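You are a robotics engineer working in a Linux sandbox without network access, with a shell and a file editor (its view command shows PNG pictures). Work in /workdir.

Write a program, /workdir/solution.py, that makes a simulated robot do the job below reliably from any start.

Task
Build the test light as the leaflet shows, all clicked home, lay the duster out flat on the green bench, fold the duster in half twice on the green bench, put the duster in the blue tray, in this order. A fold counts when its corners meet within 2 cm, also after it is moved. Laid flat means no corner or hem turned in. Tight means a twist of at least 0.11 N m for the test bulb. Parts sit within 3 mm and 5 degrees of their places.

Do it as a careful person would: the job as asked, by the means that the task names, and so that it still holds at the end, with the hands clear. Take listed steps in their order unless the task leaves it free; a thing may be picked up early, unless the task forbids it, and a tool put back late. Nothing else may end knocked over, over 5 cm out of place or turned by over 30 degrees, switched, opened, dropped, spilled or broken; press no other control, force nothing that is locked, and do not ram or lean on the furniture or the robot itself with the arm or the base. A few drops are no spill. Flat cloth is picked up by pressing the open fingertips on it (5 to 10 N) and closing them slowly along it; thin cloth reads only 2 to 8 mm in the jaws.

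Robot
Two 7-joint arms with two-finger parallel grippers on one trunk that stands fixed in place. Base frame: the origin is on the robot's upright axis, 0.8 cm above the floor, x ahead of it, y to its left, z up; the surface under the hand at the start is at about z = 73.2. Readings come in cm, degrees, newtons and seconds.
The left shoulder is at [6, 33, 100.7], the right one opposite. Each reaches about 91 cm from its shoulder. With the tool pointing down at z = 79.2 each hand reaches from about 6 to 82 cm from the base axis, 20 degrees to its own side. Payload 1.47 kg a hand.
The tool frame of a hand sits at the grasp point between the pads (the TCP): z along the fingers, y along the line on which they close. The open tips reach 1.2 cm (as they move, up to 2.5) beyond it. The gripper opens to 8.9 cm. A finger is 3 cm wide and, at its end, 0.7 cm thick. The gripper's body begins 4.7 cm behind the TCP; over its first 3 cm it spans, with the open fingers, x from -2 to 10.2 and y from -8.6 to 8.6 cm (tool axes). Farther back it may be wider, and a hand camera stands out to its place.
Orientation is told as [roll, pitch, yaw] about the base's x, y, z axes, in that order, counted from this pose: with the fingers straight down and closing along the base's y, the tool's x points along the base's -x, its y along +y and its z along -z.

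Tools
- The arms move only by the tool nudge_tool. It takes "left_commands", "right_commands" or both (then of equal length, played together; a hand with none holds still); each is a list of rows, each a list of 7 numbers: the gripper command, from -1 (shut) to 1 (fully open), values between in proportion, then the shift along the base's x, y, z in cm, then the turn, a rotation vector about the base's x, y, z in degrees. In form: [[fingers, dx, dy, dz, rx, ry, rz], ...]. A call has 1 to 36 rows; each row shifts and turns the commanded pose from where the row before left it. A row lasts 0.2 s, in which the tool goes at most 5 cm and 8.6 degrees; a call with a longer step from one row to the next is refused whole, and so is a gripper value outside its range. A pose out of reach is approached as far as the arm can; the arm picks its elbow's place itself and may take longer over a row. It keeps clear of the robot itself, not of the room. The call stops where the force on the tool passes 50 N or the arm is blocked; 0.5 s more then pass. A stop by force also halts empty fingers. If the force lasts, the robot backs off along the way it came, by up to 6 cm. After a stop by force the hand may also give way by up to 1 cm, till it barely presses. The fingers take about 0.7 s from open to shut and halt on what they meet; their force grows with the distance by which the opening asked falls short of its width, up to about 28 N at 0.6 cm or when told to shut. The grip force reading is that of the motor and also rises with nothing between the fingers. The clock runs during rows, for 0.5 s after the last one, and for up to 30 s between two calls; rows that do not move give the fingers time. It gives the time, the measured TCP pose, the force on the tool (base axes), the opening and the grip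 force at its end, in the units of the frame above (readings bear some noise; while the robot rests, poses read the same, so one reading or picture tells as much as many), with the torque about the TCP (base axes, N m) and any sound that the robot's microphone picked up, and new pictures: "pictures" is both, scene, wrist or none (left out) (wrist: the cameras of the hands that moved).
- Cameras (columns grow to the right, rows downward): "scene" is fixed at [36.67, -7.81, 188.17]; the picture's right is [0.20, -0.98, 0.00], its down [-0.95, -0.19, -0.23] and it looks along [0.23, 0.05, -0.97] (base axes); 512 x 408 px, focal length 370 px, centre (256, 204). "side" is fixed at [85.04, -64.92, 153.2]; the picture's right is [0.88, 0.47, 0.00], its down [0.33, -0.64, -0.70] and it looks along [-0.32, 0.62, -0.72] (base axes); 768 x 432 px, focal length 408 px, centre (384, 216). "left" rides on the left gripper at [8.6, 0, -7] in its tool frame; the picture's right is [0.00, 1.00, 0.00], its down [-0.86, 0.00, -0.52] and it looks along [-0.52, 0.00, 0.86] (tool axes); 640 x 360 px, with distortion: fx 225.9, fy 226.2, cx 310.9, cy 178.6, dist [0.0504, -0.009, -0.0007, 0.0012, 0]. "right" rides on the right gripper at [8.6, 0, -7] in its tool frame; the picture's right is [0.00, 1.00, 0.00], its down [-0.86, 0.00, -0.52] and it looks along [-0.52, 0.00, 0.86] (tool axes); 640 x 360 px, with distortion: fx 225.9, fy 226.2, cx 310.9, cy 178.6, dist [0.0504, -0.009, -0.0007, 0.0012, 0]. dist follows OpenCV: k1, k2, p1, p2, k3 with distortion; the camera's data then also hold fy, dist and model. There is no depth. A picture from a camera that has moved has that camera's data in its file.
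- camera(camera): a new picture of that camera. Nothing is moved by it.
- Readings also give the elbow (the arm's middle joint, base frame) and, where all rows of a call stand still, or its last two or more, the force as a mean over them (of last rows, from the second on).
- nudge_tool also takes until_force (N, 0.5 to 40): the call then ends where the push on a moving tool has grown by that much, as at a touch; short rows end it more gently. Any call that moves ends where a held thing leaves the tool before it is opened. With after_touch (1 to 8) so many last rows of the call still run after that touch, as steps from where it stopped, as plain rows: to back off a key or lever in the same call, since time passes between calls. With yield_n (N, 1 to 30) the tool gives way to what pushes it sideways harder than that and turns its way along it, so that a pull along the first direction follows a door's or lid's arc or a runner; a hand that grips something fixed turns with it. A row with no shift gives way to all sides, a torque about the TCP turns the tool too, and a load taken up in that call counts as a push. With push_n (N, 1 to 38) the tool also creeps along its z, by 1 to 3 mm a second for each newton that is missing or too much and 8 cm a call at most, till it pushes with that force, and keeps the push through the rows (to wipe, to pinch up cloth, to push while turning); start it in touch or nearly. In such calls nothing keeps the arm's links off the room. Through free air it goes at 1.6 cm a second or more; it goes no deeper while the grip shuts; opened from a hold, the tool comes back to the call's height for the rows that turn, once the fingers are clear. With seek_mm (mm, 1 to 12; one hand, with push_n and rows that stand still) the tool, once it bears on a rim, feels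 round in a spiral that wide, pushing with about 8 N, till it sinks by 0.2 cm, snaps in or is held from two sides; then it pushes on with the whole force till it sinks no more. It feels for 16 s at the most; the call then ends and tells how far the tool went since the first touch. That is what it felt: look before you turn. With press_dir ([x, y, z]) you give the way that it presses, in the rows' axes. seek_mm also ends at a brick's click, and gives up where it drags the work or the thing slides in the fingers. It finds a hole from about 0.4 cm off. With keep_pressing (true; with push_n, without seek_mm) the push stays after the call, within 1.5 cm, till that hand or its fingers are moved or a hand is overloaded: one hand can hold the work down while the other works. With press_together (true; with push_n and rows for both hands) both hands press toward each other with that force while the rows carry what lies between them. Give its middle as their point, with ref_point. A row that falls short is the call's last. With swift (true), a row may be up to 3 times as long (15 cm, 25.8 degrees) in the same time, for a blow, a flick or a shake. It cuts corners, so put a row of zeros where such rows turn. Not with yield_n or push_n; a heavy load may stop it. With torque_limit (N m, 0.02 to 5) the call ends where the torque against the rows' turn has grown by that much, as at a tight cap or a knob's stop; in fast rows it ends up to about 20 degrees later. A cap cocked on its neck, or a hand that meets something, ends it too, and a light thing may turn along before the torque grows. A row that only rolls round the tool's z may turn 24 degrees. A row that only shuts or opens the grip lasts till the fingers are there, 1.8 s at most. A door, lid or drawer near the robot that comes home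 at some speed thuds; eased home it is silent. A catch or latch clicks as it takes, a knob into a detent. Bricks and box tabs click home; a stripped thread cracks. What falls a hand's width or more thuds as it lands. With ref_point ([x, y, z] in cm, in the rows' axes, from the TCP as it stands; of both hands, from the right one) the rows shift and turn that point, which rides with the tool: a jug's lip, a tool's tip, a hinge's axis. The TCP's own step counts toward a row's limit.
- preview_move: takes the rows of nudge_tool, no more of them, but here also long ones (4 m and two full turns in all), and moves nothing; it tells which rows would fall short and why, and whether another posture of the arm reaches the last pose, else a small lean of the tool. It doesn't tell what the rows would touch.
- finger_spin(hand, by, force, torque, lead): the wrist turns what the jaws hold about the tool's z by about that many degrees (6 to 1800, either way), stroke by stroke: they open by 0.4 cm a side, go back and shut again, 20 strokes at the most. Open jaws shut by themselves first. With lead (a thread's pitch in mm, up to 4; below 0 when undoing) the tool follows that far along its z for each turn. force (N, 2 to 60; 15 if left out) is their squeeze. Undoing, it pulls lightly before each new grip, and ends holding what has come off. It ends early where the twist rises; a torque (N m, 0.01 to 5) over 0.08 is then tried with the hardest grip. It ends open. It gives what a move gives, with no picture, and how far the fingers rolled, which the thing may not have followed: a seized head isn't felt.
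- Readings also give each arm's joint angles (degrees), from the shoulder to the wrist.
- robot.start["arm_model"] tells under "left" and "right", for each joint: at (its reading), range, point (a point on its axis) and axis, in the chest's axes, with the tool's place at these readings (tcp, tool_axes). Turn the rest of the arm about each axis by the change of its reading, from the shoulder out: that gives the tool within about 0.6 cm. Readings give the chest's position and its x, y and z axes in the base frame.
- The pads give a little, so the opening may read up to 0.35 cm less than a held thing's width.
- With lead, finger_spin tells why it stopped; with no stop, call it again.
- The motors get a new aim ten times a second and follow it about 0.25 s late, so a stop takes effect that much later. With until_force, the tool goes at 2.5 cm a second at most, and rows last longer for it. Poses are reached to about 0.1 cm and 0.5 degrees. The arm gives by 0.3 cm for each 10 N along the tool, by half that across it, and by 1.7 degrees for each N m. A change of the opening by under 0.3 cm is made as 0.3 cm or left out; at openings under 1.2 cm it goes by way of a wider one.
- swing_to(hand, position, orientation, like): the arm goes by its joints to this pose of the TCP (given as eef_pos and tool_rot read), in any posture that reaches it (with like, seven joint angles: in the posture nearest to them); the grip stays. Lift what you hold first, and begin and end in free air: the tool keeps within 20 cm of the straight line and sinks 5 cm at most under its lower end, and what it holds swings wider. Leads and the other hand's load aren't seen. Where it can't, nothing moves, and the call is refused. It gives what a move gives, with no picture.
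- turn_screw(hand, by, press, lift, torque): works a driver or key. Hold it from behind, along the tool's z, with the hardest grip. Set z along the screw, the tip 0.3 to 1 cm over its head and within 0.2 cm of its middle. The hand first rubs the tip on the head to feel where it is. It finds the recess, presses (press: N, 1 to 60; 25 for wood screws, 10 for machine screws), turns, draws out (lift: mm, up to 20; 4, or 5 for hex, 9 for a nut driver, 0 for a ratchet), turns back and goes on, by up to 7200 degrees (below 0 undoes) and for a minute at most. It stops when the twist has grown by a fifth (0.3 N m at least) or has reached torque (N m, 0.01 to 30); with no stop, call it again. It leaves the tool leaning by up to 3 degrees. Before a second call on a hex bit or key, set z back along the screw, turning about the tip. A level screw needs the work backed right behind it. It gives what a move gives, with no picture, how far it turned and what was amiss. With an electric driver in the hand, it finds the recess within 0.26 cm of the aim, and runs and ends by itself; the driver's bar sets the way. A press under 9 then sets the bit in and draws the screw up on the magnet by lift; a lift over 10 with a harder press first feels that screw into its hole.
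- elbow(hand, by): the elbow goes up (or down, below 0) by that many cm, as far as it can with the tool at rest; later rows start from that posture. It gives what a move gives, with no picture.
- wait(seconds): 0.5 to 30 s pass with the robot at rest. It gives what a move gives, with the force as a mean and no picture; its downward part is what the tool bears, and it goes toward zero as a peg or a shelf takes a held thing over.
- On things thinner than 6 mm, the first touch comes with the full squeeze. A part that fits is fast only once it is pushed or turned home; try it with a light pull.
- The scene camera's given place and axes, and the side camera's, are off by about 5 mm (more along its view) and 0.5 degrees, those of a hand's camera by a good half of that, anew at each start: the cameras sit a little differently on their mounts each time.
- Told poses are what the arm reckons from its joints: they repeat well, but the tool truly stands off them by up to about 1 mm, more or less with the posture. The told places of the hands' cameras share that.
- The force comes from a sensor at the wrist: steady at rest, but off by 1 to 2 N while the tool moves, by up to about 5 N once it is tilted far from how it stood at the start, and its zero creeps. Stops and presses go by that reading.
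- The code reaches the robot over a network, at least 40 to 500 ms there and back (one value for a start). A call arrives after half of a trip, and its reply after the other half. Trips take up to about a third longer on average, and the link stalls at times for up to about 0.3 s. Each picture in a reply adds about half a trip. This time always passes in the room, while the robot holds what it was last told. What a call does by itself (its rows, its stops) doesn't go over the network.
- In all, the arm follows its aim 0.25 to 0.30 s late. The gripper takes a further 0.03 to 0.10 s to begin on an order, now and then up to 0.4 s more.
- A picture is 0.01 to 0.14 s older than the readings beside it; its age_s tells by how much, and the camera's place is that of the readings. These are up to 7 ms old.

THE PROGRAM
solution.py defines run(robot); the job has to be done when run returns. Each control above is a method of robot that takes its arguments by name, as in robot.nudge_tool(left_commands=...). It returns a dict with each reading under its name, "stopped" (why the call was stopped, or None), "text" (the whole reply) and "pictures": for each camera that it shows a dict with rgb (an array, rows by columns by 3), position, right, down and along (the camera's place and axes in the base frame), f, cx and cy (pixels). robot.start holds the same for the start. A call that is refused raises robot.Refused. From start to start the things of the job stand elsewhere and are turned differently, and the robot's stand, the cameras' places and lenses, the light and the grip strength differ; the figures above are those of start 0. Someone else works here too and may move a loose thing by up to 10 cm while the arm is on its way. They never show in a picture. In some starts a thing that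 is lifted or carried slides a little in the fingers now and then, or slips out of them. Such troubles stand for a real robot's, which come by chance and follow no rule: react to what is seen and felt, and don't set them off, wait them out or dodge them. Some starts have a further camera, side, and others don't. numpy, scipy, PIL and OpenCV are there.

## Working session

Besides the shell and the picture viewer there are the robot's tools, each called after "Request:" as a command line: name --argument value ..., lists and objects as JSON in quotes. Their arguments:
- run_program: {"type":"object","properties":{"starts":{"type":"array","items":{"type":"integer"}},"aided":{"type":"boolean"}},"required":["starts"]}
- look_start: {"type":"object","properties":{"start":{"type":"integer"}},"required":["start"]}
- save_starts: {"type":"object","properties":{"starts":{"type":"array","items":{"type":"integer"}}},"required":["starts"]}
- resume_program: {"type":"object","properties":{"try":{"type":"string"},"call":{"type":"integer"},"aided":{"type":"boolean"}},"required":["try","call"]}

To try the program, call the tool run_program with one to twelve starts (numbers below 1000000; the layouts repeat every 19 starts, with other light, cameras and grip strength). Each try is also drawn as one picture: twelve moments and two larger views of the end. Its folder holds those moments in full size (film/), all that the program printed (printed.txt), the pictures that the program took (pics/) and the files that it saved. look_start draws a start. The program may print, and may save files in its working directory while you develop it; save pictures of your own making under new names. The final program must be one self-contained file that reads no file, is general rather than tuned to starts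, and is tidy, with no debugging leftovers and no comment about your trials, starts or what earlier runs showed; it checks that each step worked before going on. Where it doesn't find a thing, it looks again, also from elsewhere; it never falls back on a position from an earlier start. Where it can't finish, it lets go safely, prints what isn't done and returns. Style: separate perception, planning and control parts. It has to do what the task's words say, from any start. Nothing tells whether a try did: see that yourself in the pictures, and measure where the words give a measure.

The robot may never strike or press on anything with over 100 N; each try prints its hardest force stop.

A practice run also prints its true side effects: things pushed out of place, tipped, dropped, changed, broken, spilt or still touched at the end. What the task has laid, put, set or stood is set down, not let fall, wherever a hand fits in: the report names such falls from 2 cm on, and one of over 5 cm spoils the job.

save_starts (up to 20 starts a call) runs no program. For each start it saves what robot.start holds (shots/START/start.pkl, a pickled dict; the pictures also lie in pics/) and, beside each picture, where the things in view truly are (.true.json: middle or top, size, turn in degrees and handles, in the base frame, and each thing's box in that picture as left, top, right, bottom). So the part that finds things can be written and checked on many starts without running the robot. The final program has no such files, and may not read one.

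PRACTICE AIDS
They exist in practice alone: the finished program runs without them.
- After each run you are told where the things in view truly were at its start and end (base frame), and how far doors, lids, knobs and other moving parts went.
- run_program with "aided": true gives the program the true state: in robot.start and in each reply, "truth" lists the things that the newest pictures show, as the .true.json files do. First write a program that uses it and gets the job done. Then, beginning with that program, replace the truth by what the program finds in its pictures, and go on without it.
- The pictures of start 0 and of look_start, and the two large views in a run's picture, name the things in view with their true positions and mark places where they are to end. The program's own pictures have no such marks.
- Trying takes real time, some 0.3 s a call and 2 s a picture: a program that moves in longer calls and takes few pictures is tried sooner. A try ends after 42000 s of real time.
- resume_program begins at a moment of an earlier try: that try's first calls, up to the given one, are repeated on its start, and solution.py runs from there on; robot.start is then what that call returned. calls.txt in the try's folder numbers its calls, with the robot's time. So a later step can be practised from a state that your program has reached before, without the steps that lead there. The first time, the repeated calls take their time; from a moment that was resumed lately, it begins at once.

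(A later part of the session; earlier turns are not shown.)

Request:
run_program --starts '[244,263,241,229]' --aided true

```text
start 244: the program ran to its end; ended at 1076 s after 669 calls; force stops 0; side effects: none; picture: runs/191_start244/film.png
truly, at the start (base frame, cm): skirt ring middle [36.4, 0.4, 75.5], turned -64.0 degrees; bulb holder middle [54.6, 24.3, 76.6], turned 142.0 degrees; test bulb middle [41.4, 13.3, 76.5], turned 180.0 degrees; switch module middle [35.3, 30.5, 75.7], turned 71.0 degrees; fuse bridge middle [44.9, 21.2, 75.3], turned 59.0 degrees; pilot neon middle [65.0, 25.9, 75.3], turned 72.0 degrees; probe terminal middle [67.9, 19.6, 75.3], turned -24.0 degrees; duster middle [48.5, 39.1, 76.1], its own corners [[38.8, 40.5, 74.6], [46.3, 34.9, 74.7], [50.8, 37.5, 77.7], [50.8, 50.3, 74.8]], 29% lying open; green bench top [67.2, -4.9, 74.6], turned -78.0 degrees; blue tray top [36.8, 63.7, 75.0], turned -78.0 degrees; blue tray middle [36.8, 63.7, 76.0], turned -78.0 degrees; solder reel middle [56.6, -19.5, 78.9], turned -78.0 degrees; folded beige shorts middle [54.0, -22.7, 77.0], turned -76.0 degrees; folded beige shorts middle [52.5, -24.5, 75.3], turned -79.0 degrees; red tape middle [52.1, -29.2, 78.7], turned -78.0 degrees; leaflet middle [80.5, 25.6, 87.8], turned -78.0 degrees
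truly, at the end (base frame, cm): skirt ring middle [50.0, 15.5, 79.5], turned 3.0 degrees; bulb holder middle [49.9, 15.6, 78.8], turned -150.0 degrees; test bulb middle [49.9, 15.6, 82.5], turned 69.0 degrees; switch module middle [51.2, 10.0, 77.9], turned -78.0 degrees; fuse bridge middle [54.3, 5.3, 77.9], turned -77.0 degrees; pilot neon middle [50.0, 6.2, 77.8], turned -106.0 degrees; probe terminal middle [50.6, 3.3, 77.9], turned 51.0 degrees; duster middle [48.5, 39.1, 76.1], its own corners [[38.8, 40.5, 74.6], [46.3, 34.9, 74.7], [50.8, 37.5, 77.7], [50.8, 50.3, 74.8]], 29% lying open; green bench top [67.2, -4.9, 74.6], turned -78.0 degrees; blue tray top [36.8, 63.7, 75.0], turned -78.0 degrees; red tape middle [52.1, -29.2, 78.7], turned -78.0 degrees; solder reel middle [56.6, -19.5, 78.9], turned -78.0 degrees; folded beige shorts middle [54.0, -22.7, 77.0], turned -76.0 degrees; folded beige shorts middle [52.5, -24.5, 75.3], turned -79.0 degrees; leaflet middle [80.5, 25.6, 87.8], turned -78.0 degrees; dish middle [76.0, -21.4, 75.7], turned -78.0 degrees

start 263: the program ran to its end; ended at 932 s after 567 calls; force stops 0; side effects: none; picture: runs/191_start263/film.png
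truly, at the start (base frame, cm): skirt ring middle [36.4, 0.4, 75.2], turned -64.0 degrees; bulb holder middle [54.6, 24.3, 76.3], turned 142.0 degrees; test bulb middle [41.4, 13.3, 76.1], turned 180.0 degrees; switch module middle [35.3, 30.5, 75.4], turned 71.0 degrees; fuse bridge middle [44.9, 21.2, 75.0], turned 59.0 degrees; pilot neon middle [65.0, 25.9, 75.0], turned 72.0 degrees; probe terminal middle [67.9, 19.6, 75.0], turned -24.0 degrees; duster middle [48.5, 39.1, 75.8], its own corners [[38.8, 40.5, 74.3], [46.3, 34.9, 74.3], [50.8, 37.5, 77.4], [50.8, 50.3, 74.5]], 29% lying open; green bench top [67.2, -4.9, 74.3], turned -78.0 degrees; blue tray top [36.8, 63.7, 74.7], turned -78.0 degrees; blue tray middle [36.8, 63.7, 75.7], turned -78.0 degrees; solder reel middle [56.6, -19.5, 78.6], turned -78.0 degrees; folded beige shorts middle [54.0, -22.7, 76.7], turned -76.0 degrees; folded beige shorts middle [52.5, -24.5, 75.0], turned -79.0 degrees; red tape middle [52.1, -29.2, 78.4], turned -78.0 degrees
truly, at the end (base frame, cm): skirt ring middle [49.9, 15.5, 79.2], turned 25.0 degrees; bulb holder middle [49.9, 15.6, 78.5], turned -129.0 degrees; test bulb middle [49.9, 15.6, 82.2], turned 120.0 degrees; switch module middle [51.2, 10.0, 77.6], turned -78.0 degrees; fuse bridge middle [54.3, 5.3, 77.6], turned -78.0 degrees; pilot neon middle [50.0, 6.2, 77.5], turned 134.0 degrees; probe terminal middle [50.6, 3.3, 77.6], turned -21.0 degrees; duster middle [48.5, 39.1, 75.8], its own corners [[38.8, 40.5, 74.3], [46.3, 34.9, 74.3], [50.8, 37.5, 77.4], [50.8, 50.3, 74.5]], 29% lying open; green bench top [67.2, -4.9, 74.3], turned -78.0 degrees; blue tray top [36.8, 63.7, 74.7], turned -78.0 degrees; red tape middle [52.1, -29.2, 78.4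], turned -78.0 degrees; solder reel middle [56.6, -19.5, 78.6], turned -78.0 degrees; folded beige shorts middle [54.0, -22.7, 76.7], turned -76.0 degrees; folded beige shorts middle [52.5, -24.5, 75.0], turned -79.0 degrees; leaflet middle [80.5, 25.6, 87.5], turned -78.0 degrees; dish middle [76.0, -21.4, 75.4], turned -78.0 degrees

start 241: the program ran to its end; ended at 1105 s after 593 calls; force stops 0; side effects: none; picture: runs/191_start241/film.png
truly, at the start (base frame, cm): skirt ring middle [44.8, 17.8, 75.0], turned 63.0 degrees; bulb holder middle [45.7, -5.9, 76.1], turned -135.0 degrees; test bulb middle [68.5, -9.5, 76.0], turned -145.0 degrees; switch module middle [42.1, 3.1, 75.2], turned -56.0 degrees; fuse bridge middle [74.6, 16.6, 74.8], turned 82.0 degrees; pilot neon middle [62.9, 12.9, 74.8], turned -58.0 degrees; probe terminal middle [51.3, -3.5, 74.8], turned 153.0 degrees; duster middle [53.4, 31.2, 76.3], its own corners [[45.1, 31.8, 74.1], [50.7, 27.1, 74.2], [53.4, 28.1, 78.3], [58.7, 40.9, 74.1]], 26% lying open; green bench top [71.8, -16.1, 74.1], turned -85.0 degrees; blue tray top [51.1, 56.0, 74.5], turned -85.0 degrees; blue tray middle [51.1, 56.0, 75.5], turned -85.0 degrees; solder reel middle [59.3, -29.1, 78.4], turned -85.0 degrees; folded beige shorts middle [56.2, -31.9, 76.5], turned -84.0 degrees; folded beige shorts middle [54.5, -33.5, 74.8], turned -87.0 degrees; red tape middle [53.5, -38.1, 78.2], turned -85.0 degrees
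truly, at the end (base frame, cm): skirt ring middle [57.5, 6.5, 79.0], turned 145.0 degrees; bulb holder middle [57.5, 6.6, 78.3], turned -45.0 degrees; test bulb middle [57.5, 6.6, 82.0], turned 71.0 degrees; switch module middle [57.9, 0.9, 77.4], turned -85.0 degrees; fuse bridge middle [60.3, -4.2, 77.4], turned 95.0 degrees; pilot neon middle [56.2, -2.8, 77.3], turned 124.0 degrees; probe terminal middle [56.4, -5.8, 77.4], turned 28.0 degrees; duster middle [53.4, 31.2, 76.3], its own corners [[45.1, 31.8, 74.1], [50.7, 27.1, 74.2], [53.4, 28.1, 78.3], [58.7, 40.9, 74.1]], 26% lying open; green bench top [71.8, -16.1, 74.1], turned -85.0 degrees; blue tray top [51.1, 56.0, 74.5], turned -85.0 degrees; red tape middle [53.5, -38.1, 78.2], turned -85.0 degrees; folded beige shorts middle [56.2, -31.9, 76.5], turned -84.0 degrees; solder reel middle [59.3, -29.1, 78.4], turned -85.0 degrees; folded beige shorts middle [54.5, -33.5, 74.8], turned -87.0 degrees; leaflet middle [90.9, 12.6, 87.3], turned -83.0 degrees; dish middle [78.2, -33.6, 75.2], turned -85.0 degrees
The probe terminal: it isn't in the fingers; looking again.

start 229: the program ran to its end; ended at 915 s after 594 calls; force stops 0; side effects: none; picture: runs/191_start229/film.png
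truly, at the start (base frame, cm): skirt ring middle [32.5, 29.6, 74.9], turned 155.0 degrees; bulb holder middle [39.8, 10.4, 76.0], turned 42.0 degrees; test bulb middle [64.1, 24.6, 75.9], turned -124.0 degrees; switch module middle [37.6, 18.4, 75.1], turned -50.0 degrees; fuse bridge middle [62.9, 5.2, 74.7], turned -92.0 degrees; pilot neon middle [51.8, 34.4, 74.7], turned 148.0 degrees; probe terminal middle [70.4, 7.7, 74.7], turned -98.0 degrees; duster middle [41.4, 54.1, 75.6], its own corners [[33.3, 58.2, 74.1], [37.4, 51.0, 74.1], [43.9, 49.3, 77.6], [49.5, 61.7, 74.3]], 31% lying open; green bench top [61.6, 4.1, 74.0], turned -86.0 degrees; blue tray top [41.5, 76.4, 74.4], turned -86.0 degrees; grey shorts middle [54.0, -53.0, 77.3], its own corners (two of the hem, then the upper outer ends) [[49.4, -52.2, 74.1], [51.2, -65.1, 74.1], [61.6, -64.3, 74.6], [63.1, -49.3, 74.2]], the middle of its top edge [56.5, -60.4, 74.1], 18% lying open; red tape middle [43.1, -17.7, 78.2], turned -86.0 degrees; blue tray middle [41.5, 76.4, 75.4], turned -86.0 degrees
truly, at the end (base frame, cm): skirt ring middle [47.6, 26.9, 78.9], turned -114.0 degrees; bulb holder middle [47.5, 26.9, 78.2], turned 133.0 degrees; test bulb middle [47.5, 26.9, 81.9], turned 113.0 degrees; switch module middle [47.9, 21.2, 77.4], turned -86.0 degrees; fuse bridge middle [50.3, 16.1, 77.3], turned -86.0 degrees; pilot neon middle [46.2, 17.6, 77.3], turned -150.0 degrees; probe terminal middle [46.4, 14.6, 77.3], turned -8.0 degrees; duster middle [41.4, 54.1, 75.6], its own corners [[33.3, 58.2, 74.1], [37.4, 51.0, 74.1], [43.9, 49.3, 77.6], [49.5, 61.7, 74.3]], 31% lying open; green bench top [61.6, 4.1, 74.0], turned -86.0 degrees; blue tray top [41.5, 76.4, 74.4], turned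 -86.0 degrees; red tape middle [43.1, -17.7, 78.2], turned -86.0 degrees; solder reel middle [49.0, -8.8, 78.3], turned -86.0 degrees; folded beige shorts middle [45.9, -11.6, 76.4], turned -85.0 degrees; folded beige shorts middle [44.2, -13.2, 74.8], turned -87.0 degrees; dish middle [67.9, -13.5, 75.1], turned -86.0 degrees; leaflet middle [80.6, 35.9, 87.3], turned -91.0 degrees
```

```bash
cd /workdir && grep -a "REPLAN\|STOPPED\|thud\|PRINT\|EXC" runs/191_start*/log.txt | sed 's/runs.191_start//;s/.log.txt//' | cut -c1-150 | head -70; grep -a -B8 "PRINT" runs/191_start241/log.txt | cut -c1-150
```

```text
241:1155    # 404 nudge_tool STOPPED stopped in row 1 (left hand): the held thing left the tool; the commanded pose is now the measured one
241:1167 PRINT #408 The probe terminal: it isn't in the fingers; looking again.
1060  plan left 61>29 w1.4 o3.2 grip[0.   2.03 3.11] to [-8.6 17.5]
1085  took #380 1.36
1103  over #385 v64 [-0.04 -0.02  1.44] true [-8.67 17.59  2.48] t0
1110  set True 1 [ 0.04 -0.02  0.07] [ 0.3  -0.02  0.3 ]
1133 inspect #396 v66 rminal True [-8.57 17.51  1.1 ] t0 y-90 true [-8.57 17.58  1.18] t0
1133  plan left 0>0 w1.4 o3.2 grip[0.   0.   3.38] to [-2. -7.]
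1152  took #403 1.36
1155    # 404 nudge_tool STOPPED stopped in row 1 (left hand): the held thing left the tool; the commanded pose is now the measured one
1167 PRINT #408 The probe terminal: it isn't in the fingers; looking again.
```

```bash
cd /workdir && sed -n 414,424p runs/188_start225/calls.txt; cat > dev/v.py <<'E'
def run(robot):
    c=load_state(robot,'/workdir/runs/189_start225/bridge.state'); h=c.left; S=c.scene
    log('now',h.pose[:3,3],azimuth_and_lean(h.pose),h.read('joint angles'),h.opening)
    sp=S.space(without=[PROBE])
    log('usual',h.arm.solve(h.frame@np.array([h.pose]))[0])
E
./build.sh dev/trace.py dev/x1.py dev/v.py
```

```text
414 733.3 s wait
415 733.5 s camera
416 735.8 s nudge_tool
417 737.5 s nudge_tool
418 738.7 s nudge_tool
419 740.3 s nudge_tool
420 743.4 s swing_to
421 744.5 s wait
422 745.7 s nudge_tool
423 746.8 s nudge_tool
424 748.1 s nudge_tool
```

Request:
resume_program --try "188_start225" --call 420 --aided true

```text
start 225: the program ran to its end; ended at 747 s after 4 calls; force stops 1, the hardest at 71 N; side effects: wl bulb is still touched; wl post is still touched; picture: runs/192_start225/film.png
truly, at the start (base frame, cm): skirt ring middle [36.4, 0.4, 75.1], turned -64.0 degrees; bulb holder middle [54.6, 24.3, 76.2], turned 142.0 degrees; test bulb middle [41.4, 13.3, 76.1], turned 180.0 degrees; switch module middle [35.3, 30.5, 75.4], turned 71.0 degrees; fuse bridge middle [44.9, 21.2, 74.9], turned 59.0 degrees; pilot neon middle [65.0, 25.9, 74.9], turned 72.0 degrees; probe terminal middle [67.9, 19.6, 74.9], turned -24.0 degrees; duster middle [48.5, 39.1, 75.8], its own corners [[38.8, 40.5, 74.3], [46.3, 34.9, 74.3], [50.8, 37.5, 77.3], [50.8, 50.3, 74.5]], 29% lying open;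 green bench top [67.2, -4.9, 74.2], turned -78.0 degrees; blue tray top [36.8, 63.7, 74.6], turned -78.0 degrees; solder reel middle [56.6, -19.5, 78.6], turned -78.0 degrees; blue tray middle [36.8, 63.7, 75.6], turned -78.0 degrees; folded beige shorts middle [54.0, -22.7, 76.6], turned -76.0 degrees; folded beige shorts middle [52.5, -24.5, 75.0], turned -79.0 degrees; red tape middle [52.1, -29.2, 78.4], turned -78.0 degrees; leaflet middle [80.5, 25.6, 87.5], turned -78.0 degrees
truly, at the end (base frame, cm): skirt ring middle [50.0, 15.6, 79.1], turned 11.0 degrees; bulb holder middle [50.0, 15.6, 78.4], turned -143.0 degrees; test bulb middle [50.0, 15.6, 82.2], turned 103.0 degrees; switch module middle [51.2, 10.0, 77.6], turned -77.0 degrees; fuse bridge middle [54.3, 5.3, 77.5], turned -77.0 degrees; pilot neon middle [65.0, 25.9, 74.9], turned 72.0 degrees; probe terminal middle [51.6, 27.7, 81.2], turned 162.0 degrees; duster middle [48.5, 39.1, 75.8], its own corners [[38.8, 40.5, 74.3], [46.3, 34.9, 74.3], [50.8, 37.5, 77.3], [50.8, 50.3, 74.5]], 29% lying open; green bench top [67.2, -4.9, 74.2], turned -78.0 degrees; red tape middle [52.1, -29.2, 78.4], turned -78.0 degrees; folded beige shorts middle [54.0, -22.7, 76.6], turned -76.0 degrees; leaflet middle [80.5, 25.6, 87.5], turned -78.0 degrees; folded beige shorts middle [52.5, -24.5, 75.0], turned -79.0 degrees; solder reel middle [56.6, -19.5, 78.6], turned -78.0 degrees; blue tray middle [36.8, 63.7, 75.6], turned -78.0 degrees; dish middle [76.0, -21.4, 75.3], turned -78.0 degrees
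```

```bash
cd /workdir && cat runs/192_start225/log.txt; cat runs/192_start225/printed.txt; grep -n "def gripper_boxes" -A12 src/10_models.py; grep -n "def space" -A16 src/28_bench.py
```

```text
1202 now [ 4.39 16.79  9.5 ] (np.float64(-120.67546904829868), array([11.8 , 20.44])) [ 12.6   9.9   2.5 129.8 -35.2  44.9 -66.8] 1.36
1202 usual [[ 18.     9.93  -3.04 129.88 -34.02  44.43 -67.72]]
40:def gripper_boxes(opening):
41-    """Low and high corners of boxes round one half of the gripper; the other half is mirrored in y."""
42-    tip, pad = tip_reach(opening), opening / 2
43-    return np.array([[(-PAD_HALF_WIDTH, pad, tip - 4), (PAD_HALF_WIDTH, pad + 0.68, tip)],
44-                     [(-0.9, pad, tip - 4), (0.9, pad + 1.25, tip - 0.85)],
45-                     [(-1.4, pad, tip - 5.2), (1.4, pad + 2.4, tip - 3.9)],
46-                     [(-1.3, 0.6 * pad, -8.5), (1.3, min(pad + 4.9, 8.6), tip - 5.2)],
47-                     [(-3.4, -1, -26), (3.4, 5.1, -4.3)],
48-                     [(-6, -1, -26), (5, 3.5, -7.4)],
49-                     [(5, -1, -12), (11.8, 1.9, -6)]])
50-
51-
52-def box(low, high):
102:    def space(self, without=(), board=True, more=()):
103-        things = [apply(pose, part.skin) for part, pose in self.poses.items() if part not in without]
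104-        things += [] if self.tray is None else [apply(self.tray, TRAY_SKIN)]
105-        return Space(np.concatenate([self.clutter, *more] + things + [BOARD_SKIN] * board), self.high[1] + 0.3)
106-
107-
```

View /workdir/runs/192_start225/film.png

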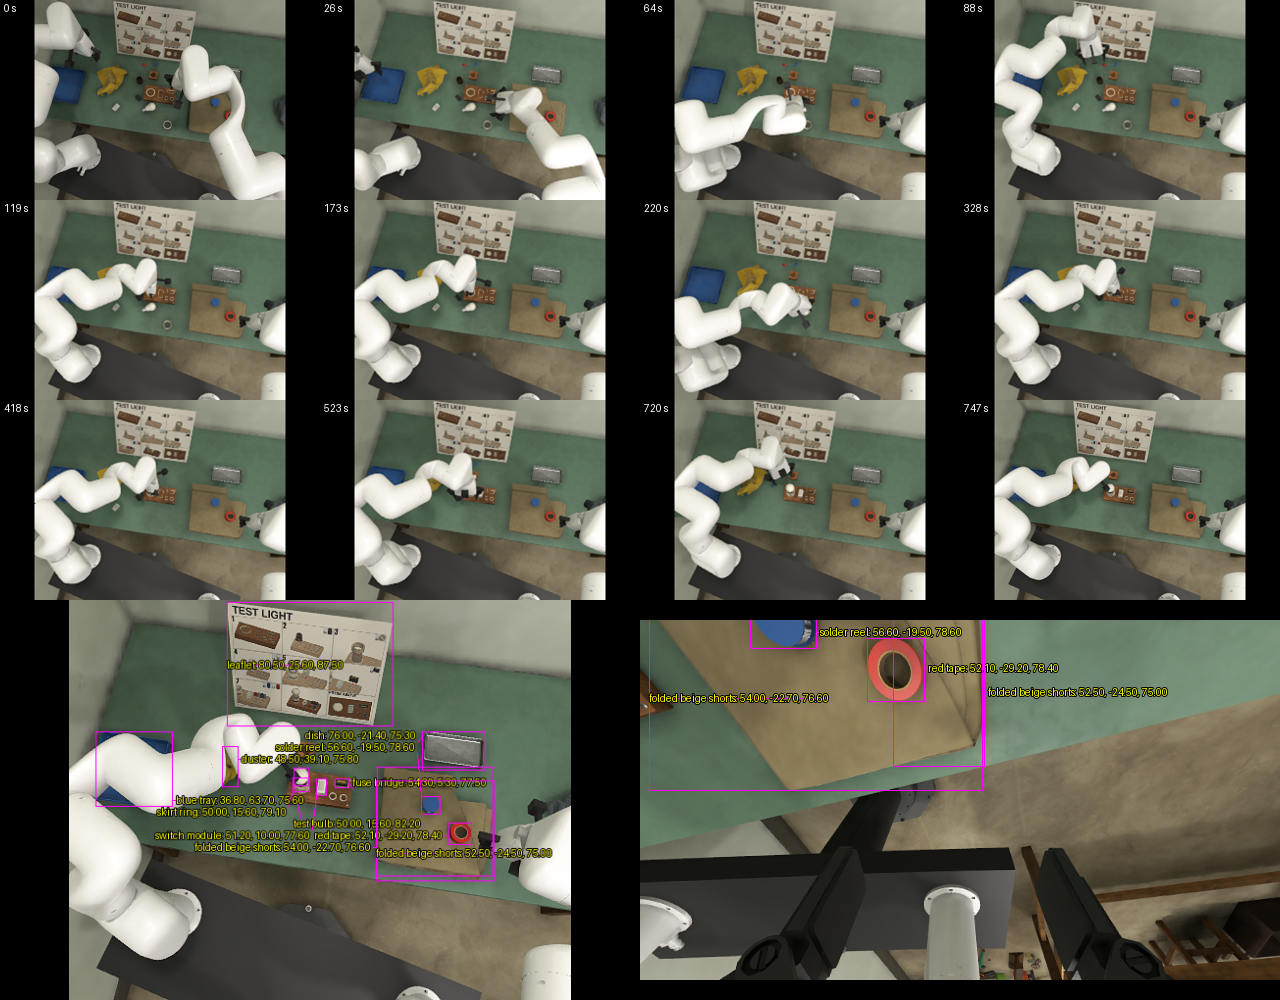

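```bash
cd /workdir && cp /tmp/src_185/60_hand.py src/60_hand.py && ./build.sh && python - <<'E'
import sys; sys.path.insert(0,'dev')
from st import *
np.set_printoptions(suppress=True,precision=2,linewidth=200)
c,S=state('189_start225/bridge'); h=c.left
P=pose_of((4.39,16.79,9.5),attitude(-120.68,np.array([11.8,20.44])))
g=apply(TIGHT_BULB,UP*GLOBE_HEIGHT); print(g,GLOBE_RADIUS,apply(inverse(P),g),S.space(without=[PROBE]).clearance([P],1.4), S.poses[BULB][:3,3])
E
ls runs/192_start225/film; python -c "
import cv2,glob,numpy as np
f=sorted(glob.glob('/workdir/runs/192_start225/film/*.png')); ims=[]
for i,(x,y) in ((11,(.5,.43)),(0,(.58,.45)),(6,(.62,.55)),(3,(.48,.25))):
    im=cv2.imread(f[i]); H,W=im.shape[:2]; ims.append(cv2.resize(cv2.getRectSubPix(im,(100,100),(x*W,y*H)),(330,330),interpolation=cv2.INTER_CUBIC))
cv2.imwrite('/workdir/m.png',np.hstack(ims))"
```

```text
[0.  5.2 9.6] 2.25 [11.14 -2.13 -4.99] [-0.83] [0.   5.2  4.05]
00_0s.png
01_26s.png
02_64s.png
03_88s.png
04_119s.png
05_173s.png
06_220s.png
07_328s.png
08_418s.png
09_523s.png
10_720s.png
11_747s.png
```

View /workdir/m.png

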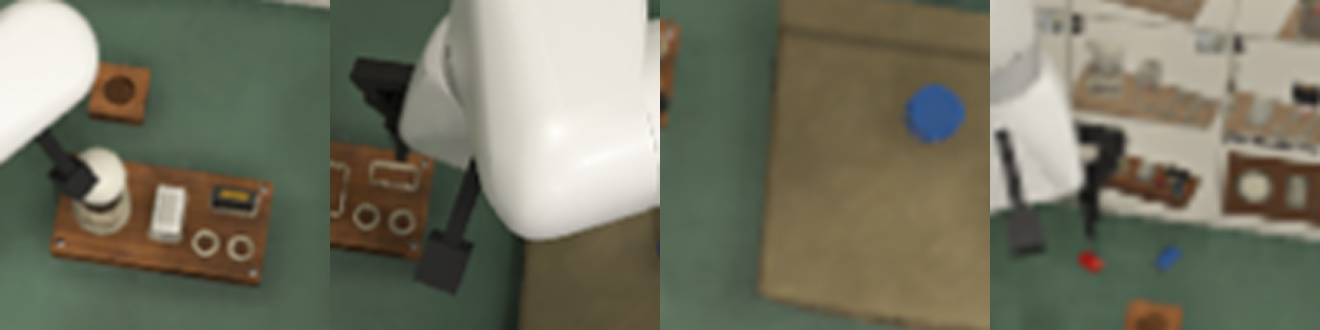

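```bash
cd /workdir && python - <<'E'
import sys; sys.path.insert(0,'dev')
from ed import *
block('60',"                self.follow(space, space.route(self, goal, opening or self.opening, load, direct=True), load)","        if not np.allclose(self.aim, goal)",
'''                self.follow(space, goal, opening or self.opening, load, direct=True)
            except (NoWay, Refusal):
                self.raise_elbow(drift=45)
                self.follow(space, goal, opening or self.opening, load, direct=False)
''')
block('60',"    def follow(self, space, stops, load):","            try:\n                self.swing(pose, posture)",
'''    def follow(self, space, goal, opening, load, direct):
        """Goes up to a route's first stop and swings on to the others, or goes there straight if the swing is refused.

        If the arm comes up in another posture than foreseen, it would swing another way, so the route is planned anew.
        """
        for _ in range(2):
            (pose, posture), *stops = space.route(self, goal, opening, load, direct)
            if not np.allclose(pose, self.aim):
                self.move(pose, step=3)
            if np.abs(self.read("joint angles") - posture).max() < 20:
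                break
        for pose, posture in stops:
''')
E
cat > dev/v.py <<'E'
_ro=Space.route
def ro(s,h,goal,o,load,direct):
    x=_ro(s,h,goal,o,load,direct); log('route from',h.pose[:3,3],h.read('joint angles'))
    for p,j in x: log('    ',p[:3,3],j.round())
    return x
Space.route=ro
def run(robot):
    c=load_state(robot,'/workdir/runs/189_start225/bridge.state'); h=c.left; S=c.scene; h.asked=0
    R=turn(UP*166)@turn((0,-90,0)); P=pose_of(np.array([3.46,16.1,.7])-R[:,2]*1.1,R); S.poses[PROBE]=P
    t=TransferPlanner(S,h,PROBE,P).step(h); sp=S.space(without=[PROBE])
    h.travel(sp,raised(t.goal@t.grip,1.5),load=apply(inverse(t.grip),PROBE.skin[::4]))
    log('now',h.pose[:3,3],azimuth_and_lean(h.pose),h.read('joint angles'),h.opening)
E
./build.sh dev/trace.py dev/x1.py dev/v.py
```

```text
(no output)
```

Request:
resume_program --try "188_start225" --call 418 --aided true

```text
start 225: the program ran to its end; ended at 751 s after 7 calls; force stops 0; side effects: wl post is still touched; picture: runs/193_start225/film.png
truly, at the start (base frame, cm): skirt ring middle [36.4, 0.4, 75.1], turned -64.0 degrees; bulb holder middle [54.6, 24.3, 76.2], turned 142.0 degrees; test bulb middle [41.4, 13.3, 76.1], turned 180.0 degrees; switch module middle [35.3, 30.5, 75.4], turned 71.0 degrees; fuse bridge middle [44.9, 21.2, 74.9], turned 59.0 degrees; pilot neon middle [65.0, 25.9, 74.9], turned 72.0 degrees; probe terminal middle [67.9, 19.6, 74.9], turned -24.0 degrees; duster middle [48.5, 39.1, 75.8], its own corners [[38.8, 40.5, 74.3], [46.3, 34.9, 74.3], [50.8, 37.5, 77.3], [50.8, 50.3, 74.5]], 29% lying open; green bench top [67.2, -4.9, 74.2], turned -78.0 degrees; blue tray top [36.8, 63.7, 74.6], turned -78.0 degrees; solder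 reel middle [56.6, -19.5, 78.6], turned -78.0 degrees; blue tray middle [36.8, 63.7, 75.6], turned -78.0 degrees; folded beige shorts middle [54.0, -22.7, 76.6], turned -76.0 degrees; folded beige shorts middle [52.5, -24.5, 75.0], turned -79.0 degrees; red tape middle [52.1, -29.2, 78.4], turned -78.0 degrees; leaflet middle [80.5, 25.6, 87.5], turned -78.0 degrees
truly, at the end (base frame, cm): skirt ring middle [53.6, 14.8, 78.7], turned 100.0 degrees; bulb holder middle [51.7, 14.6, 78.8], turned -75.0 degrees; test bulb middle [55.4, 15.1, 78.3], turned 95.0 degrees; switch module middle [51.2, 10.0, 77.6], turned -77.0 degrees; fuse bridge middle [54.3, 5.3, 77.5], turned -77.0 degrees; pilot neon middle [65.0, 25.9, 74.9], turned 72.0 degrees; probe terminal middle [49.6, 26.6, 76.3], turned -90.0 degrees; duster middle [48.5, 39.1, 75.8], its own corners [[38.8, 40.5, 74.3], [46.3, 34.9, 74.3], [50.8, 37.5, 77.3], [50.8, 50.3, 74.5]], 29% lying open; green bench top [67.2, -4.9, 74.2], turned -78.0 degrees; red tape middle [52.1, -29.2, 78.4], turned -78.0 degrees; folded beige shorts middle [54.0, -22.7, 76.6], turned -76.0 degrees; folded beige shorts middle [52.5, -24.5, 75.0], turned -79.0 degrees; solder reel middle [56.6, -19.5, 78.6], turned -78.0 degrees; leaflet middle [80.5, 25.6, 87.5], turned -78.0 degrees; blue tray middle [36.8, 63.7, 75.6], turned -78.0 degrees; dish middle [76.0, -21.4, 75.3], turned -78.0 degrees
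```

```bash
cd /workdir && cat runs/193_start225/log.txt
```

```text
1277  plan left 24>24 w1.4 o3.2 grip[ 2.39 -0.    1.2 ] to [ 3.1 15.7]
1277 route from [ 3.59 15.86  6.75] [   5.5    6.9   -2.9  149.1  -35.5    0.1 -143.6]
1277      [ 3.59 15.86 12.  ] [   0.   -3.    7.  150.  -12.   10. -163.]
1277      [ 1.9  16.03  9.  ] [  7.  23.   0. 109.   2.  73.   4.]
1295    #2 heard: pop
1298 now [ 1.96 16.03  4.58] (np.float64(-15.01697798153414), array([-23.11,   6.1 ])) [  8.   27.3  -0.6 110.    2.5  66.6   3.3] 1.36
```

```bash
cd /workdir && cat src/45_space.py && diff -r src /tmp/src_185; cat dev/v.py; cat dev/sw.py
```

```text
def swing_cost(stops):
    """A low swing between two stops is quick, but one that twists the forearm may stray and is better made high up."""
    heights, twists = np.transpose([(pose[2, 3], posture[4]) for pose, posture in stops])
    return heights.sum() + 3 * np.maximum(19 - heights, 0).sum() * (np.ptp(twists) > 45)


class Space:
    """The obstacles on the bench and the wall beside it, and ways for a hand among them."""

    def __init__(self, points, wall):
        self.points, self.wall, self.floor, self.straight_wrist_cost = points.astype(np.float32), wall, 0, 0
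        self.tree = cKDTree(points)

    def clearance(self, poses, opening, load=None):
        """Distance of the gripper and its load (points in the tool frame) from the obstacles, up to 3 cm."""
        boxes = gripper_boxes(opening).astype(np.float32)
        middles, halves = boxes.mean(1)[:, None], np.diff(boxes, axis=1) / 2
        bulk = np.concatenate([box(*corners) * [1, side, 1] for corners in boxes[2:] for side in (1, -1)])
        gaps = []
        for pose in poses:
            outline = apply(pose, bulk)
            gap = min(3.0, 3 * (outline[:, 2].min() - self.floor), self.wall - 1 - outline[:, 1].max())
            local = (self.points - pose[:3, 3].astype(np.float32)) @ pose[:3, :3].astype(np.float32)
            local[:, 1] = np.abs(local[:, 1])
            local = local[(local[:, 2] < 5.5) & (local[:, 1] < 11.5) & (np.abs(local[:, 0] - 3) < 12)]
            beyond = np.abs(local - middles) - halves
            gap = (length(np.maximum(beyond, 0)) + np.minimum(beyond.max(-1), 0)).min(initial=gap)
            if load is not None:
                carried = apply(pose, load)
                gap = min(gap, carried[:, 2].min(), self.tree.query(carried, distance_upper_bound=3)[0].min())
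            gaps.append(gap)
        return np.array(gaps)

    def elbow_room(self, hand, joints):
        """How far the arm's middle joints keep from the wall."""
        return self.wall - apply(inverse(hand.frame), hand.arm.chain(joints)[1][:, 2:6])[..., 1].max(1)

    def strain(self, hand, poses):
        """A cost for holding each pose: it grows near the arm's limits and its setbacks, and is infinite beyond them.

        To get through a straight wrist, an arm throws its elbow out to the side that the fingers point away from.
        """
        poses = np.asarray(poses)
        joints, reached = hand.arm.solve(hand.frame @ poses)
        spare = np.minimum(joints - hand.arm.low, hand.arm.high - joints)
        spare[:, 3] = np.minimum(joints[:, 3] - 33, 183 - joints[:, 3])
        room = self.elbow_room(hand, joints)
        cost = np.sum(np.maximum(30 - spare, 0) ** 2, 1) / 300 + 8 * (room < 12.5) * (13.5 - room)
        leftward = np.sum(heading(hand.outward(poses[:, :3, 3]) + 90) * poses[:, :2, 2], 1)
        is_wall_in_reach = (leftward < 0.02) & (self.wall - hand.shoulder[1] < 45)
        is_straight = joints[:, 5] < np.where(np.abs(joints[:, 4]) < 70, 4, 7)
        cost += self.straight_wrist_cost * is_straight * np.where(is_wall_in_reach, 8, 1)
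        grief = sum(np.exp(-np.sum((poses - setback) ** 2 * (4, 4, 4, 1 / 30), (1, 2))) for setback in hand.setbacks)
        return np.where(reached & (spare[:, 3] > 5) & (room > 11) & (grief < 1.5), cost + 4 * grief, np.inf)

    def cheapest(self, options, costs, opening, margin, roomy, lowest):
        """Index and cost of the cheapest option (a list of poses) that is clear of everything; a narrow gap costs more."""
        choice = None
        for index in np.argsort(costs):
            if costs[index] < lowest:
                gap = self.clearance(options[index], opening).min()
                cost = costs[index] + 3 * max(roomy - gap, 0)
                if gap >= margin and cost < lowest:
                    choice, lowest = index, cost
        return choice, lowest

    def best(self, hand, options, costs, opening, margin, roomy=1.0, lowest=np.inf):
        """Index and cost of the cheapest option that the hand reaches clear of everything."""
        options, costs = np.asarray(options), np.asarray(costs, float)
        order, choice = np.argsort(costs), None
        for first in range(0, len(order), 40):
            batch = order[first:first + 40]
            batch = batch[costs[batch] < lowest]
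            if not len(batch):
                break
            strains = self.strain(hand, options[batch].reshape(-1, 4, 4)).reshape(len(batch), -1).max(1)
            index, lowest = self.cheapest(options[batch], costs[batch] + strains, opening, margin, roomy, lowest)
            choice = choice if index is None else batch[index]
        return choice, lowest

    def passable(self, hand, postures, opening, margin, load=None):
        """Whether the hand keeps clear of the obstacles, and the elbow of the wall, in all the postures."""
        if postures is None:
            return False
        room, poses = self.elbow_room(hand, postures), inverse(hand.frame) @ hand.arm.chain(postures)[0]
        return room.min() > min(12, room[0] - 0.3) and self.clearance(poses, opening, load).min() >= margin

    def ways_up(self, hand, pose, joints, opening, load):
        """Poses in free air that the hand gets to from `pose` in a straight line, each with its usual posture."""
        margin = min(1.0, self.clearance([pose], opening, load)[0] - 0.25)
        inward, ways = at_height(-heading(hand.outward(pose[:3, 3])), 0), []
        slants = [0 * inward, 0.3 * inward, -0.3 * inward, (0, -0.4, 0), 0.8 * inward]
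        for rise in [0] + [level - pose[2, 3] for level in (9, 12, 15, 19, 23, 28) if level > pose[2, 3] + 1]:
            tops = np.array([shifted(pose, rise * (UP + slant)) for slant in slants])
            for top in tops[self.clearance(tops, opening, load) > 2]:
                postures = hand.arm.follow(joints, hand.frame @ np.array(hand.way(pose, top, 1.5)) if rise else ())
                if self.passable(hand, postures, opening, margin, load):
                    ways.append((top, postures[-1]))
                    break
        return ways

    def can_swing(self, hand, start, end, load):
        """Whether the way by the joints is clear between two stops, each a pose with its posture."""
        count = int(np.abs(start[1] - end[1]).max() / 7 + length((start[0] - end[0])[:3, 3]) / 3) + 2
        return self.passable(hand, np.linspace(start[1], end[1], count), hand.opening, 2, load)

    def detours(self, hand, goal):
        """Stops in the free air nearer to the shoulder, halfway round to the goal."""
        outwards = np.array([hand.outward(pose[:3, 3]) for pose in (hand.aim, goal)])
        roll = wrap([azimuth_and_lean(pose)[0] for pose in (hand.aim, goal)] - outwards).mean()
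        poses = np.array([pose_of(at_height(hand.shoulder[:2] + heading(outward) * reach, 22), attitude(outward + roll))
                          for reach in (48, 40) for outward in (outwards.mean(), *outwards)])
        return [(pose, posture) for pose, posture, reached in zip(poses, *hand.arm.solve(hand.frame @ poses)) if reached]

    def route(self, hand, goal, opening, load, direct):
        """The stops of the easiest clear way to the goal: straight up to the first, swings to the others, and down."""
        usual, final = hand.arm.solve(hand.frame @ np.array([hand.aim, goal]))[0]
        ups = (self.ways_up(hand, hand.aim, hand.read("joint angles"), hand.opening, load)
               or self.ways_up(hand, hand.aim, usual, hand.opening, load))
        downs = self.ways_up(hand, goal, final, opening, load)
        for stops in sorted(itertools.product(ups, downs), key=swing_cost):
            if direct and self.can_swing(hand, *stops, load):
                return stops
        for detour in self.detours(hand, goal):
            up, down = (next((end for end in ends if self.can_swing(hand, end, detour, load)), None) for ends in (ups, downs))
            if up and down:
                return up, detour, down
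        raise NoWay("there is no clear way for the hand")

    def parking(self, hand):
        """A pose in which the hand is out of the other one's way."""
        poses = np.array([pose_of(at_height(hand.shoulder[:2] + heading(angle) * reach, 25), attitude(angle))
                          for angle in range(-45, 46, 5) for reach in (38, 45)])
        costs = np.abs(poses[:, 1, 3] - (50 if hand.side == "left" else -42)) / 5 + np.maximum(poses[:, 0, 3] + 12, 0) / 8
        choice, _ = self.best(hand, poses[:, None], costs, FULL_OPENING, 2.5)
        if choice is None:
            raise Mishap("there is no room to park the hand")
        return poses[choice]

    def hides(self, eyes, target):
        """Whether an obstacle stands between each eye and the target."""
        lines = target + unit(eyes - target)[:, None] * np.arange(1.5, 14, 0.5)[:, None]
        return self.tree.query(lines, distance_upper_bound=1)[0].min(1) < 0.9

    def viewpoint(self, hand, points, distance, direction=UP, roll=None):
        """A tool pose from which the camera sees the points, from about that distance and direction."""
        target = np.mean(points, 0)
        outward, camera = hand.outward(target), hand.camera_model()
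        unhidden = cv2.erode(camera.unhidden, np.ones((15, 15), np.uint8))
        sights = unit([(x, y, 1) for x in (0, -0.4, 0.4) for y in (-0.2, -0.42, 0.03)]) @ hand.mount[:3, :3].T
        present = wrap(azimuth_and_lean(hand.aim)[0] - outward)
        poses, costs = [], []
        for azimuth in range(-140, 141, 20):
            side, away = heading(outward + azimuth), heading(outward)
            turning = abs(azimuth - present) / 150 if roll is None else abs(azimuth - roll) / 25
            for lean, sight, far in itertools.product((0 * side, 18 * side, 35 * side, -15 * side, 20 * away, 38 * away),
                                                      sights, (1, 1.25)):
                rotation = attitude(outward + azimuth, lean)
                ray = rotation @ sight
                poses.append(pose_of(target - ray * distance * far - rotation @ hand.mount[:3, 3], rotation))
                costs.append(turning + length(lean) / 70 + 12 * length(ray + unit(direction)) ** 2 + 5 * (far - 1)
                             + abs(sight[1]))
        poses, costs = np.array(poses), np.array(costs)
        seen = camera.sample(unhidden, (np.asarray(points) - poses[:, None, :3, 3]) @ poses[:, :3, :3]).mean(1)
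        costs += 3 * self.hides((poses @ hand.mount)[:, :3, 3], target) + 40 * (1 - seen)
        costs[poses[:, 2, 3] < 6] = np.inf
        choice, _ = self.best(hand, poses[:, None], costs, FULL_OPENING, 1.5)
        if choice is None:
            raise Mishap("the hand's camera can't be brought there")
        return poses[choice]


diff -r src/60_hand.py /tmp/src_185/60_hand.py
200c200
<                 self.follow(space, goal, opening or self.opening, load, direct=True)
---
>                 self.follow(space, space.route(self, goal, opening or self.opening, load, direct=True), load)
203c203
<                 self.follow(space, goal, opening or self.opening, load, direct=False)
---
>                 self.follow(space, space.route(self, goal, opening or self.opening, load, direct=False), load)
207,218c207,211
<     def follow(self, space, goal, opening, load, direct):
<         """Goes up to a route's first stop and swings on to the others, or goes there straight if the swing is refused.
< 
<         If the arm comes up in another posture than foreseen, it would swing another way, so the route is planned anew.
<         """
<         for _ in range(2):
<             (pose, posture), *stops = space.route(self, goal, opening, load, direct)
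<             if not np.allclose(pose, self.aim):
<                 self.move(pose, step=3)
<             if np.abs(self.read("joint angles") - posture).max() < 20:
<                 break
<         for pose, posture in stops:
---
>     def follow(self, space, stops, load):
>         """Goes up to the first stop and swings on to the others, or goes there straight if the swing is refused."""
>         if not np.allclose(stops[0][0], self.aim):
>             self.move(stops[0][0], step=3)
>         for pose, posture in stops[1:]:
_ro=Space.route
def ro(s,h,goal,o,load,direct):
    x=_ro(s,h,goal,o,load,direct); log('route from',h.pose[:3,3],h.read('joint angles'))
    for p,j in x: log('    ',p[:3,3],j.round())
    return x
Space.route=ro
def run(robot):
    c=load_state(robot,'/workdir/runs/189_start225/bridge.state'); h=c.left; S=c.scene; h.asked=0
    R=turn(UP*166)@turn((0,-90,0)); P=pose_of(np.array([3.46,16.1,.7])-R[:,2]*1.1,R); S.poses[PROBE]=P
    t=TransferPlanner(S,h,PROBE,P).step(h); sp=S.space(without=[PROBE])
    h.travel(sp,raised(t.goal@t.grip,1.5),load=apply(inverse(t.grip),PROBE.skin[::4]))
    log('now',h.pose[:3,3],azimuth_and_lean(h.pose),h.read('joint angles'),h.opening)
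import sys; sys.path.insert(0,'dev')
from st import *
np.set_printoptions(suppress=True,precision=1,linewidth=200)
c,S=state('189_start225/bridge'); h=c.left
R=turn(UP*166)@turn((0,-90,0)); P=pose_of(np.array([3.46,16.1,.7])-R[:,2]*1.1,R)
S.poses[PROBE]=P
t=TransferPlanner(S,h,PROBE,P).step(h); pick=t.start@t.grip; place=t.goal@t.grip
print(azimuth_and_lean(pick),azimuth_and_lean(place),h.outward(pick[:3,3]))
a,b=raised(pick,3.5),raised(place,1.5); J=h.arm.solve(h.frame@np.array([a,b]))[0]; print(J)
T=h.frame@a; rd=c.link.reading=dict(c.link.reading); rd['left_eef_pos']=T[:3,3]; rd['left_tool_rot']=Rotation.from_matrix(T[:3,:3]@TOOL_DOWN).as_euler('xyz',degrees=True); rd['left_joint angles']=J[0]; rd['left_gripper_width']=1.4
sp=S.space(without=[PROBE]); load=apply(inverse(t.grip),PROBE.skin[::4]); st=sp.route(h,b,1.4,load,True)
for p,j in st: print(p[:3,3],j)
L=np.linspace(st[0][1],st[-1][1],9); Q=inverse(h.frame)@h.arm.chain(L)[0]; print(np.c_[Q[:,:3,3],bearing(Q[:,:3,0]),sp.clearance(Q,1.4,load)])
```

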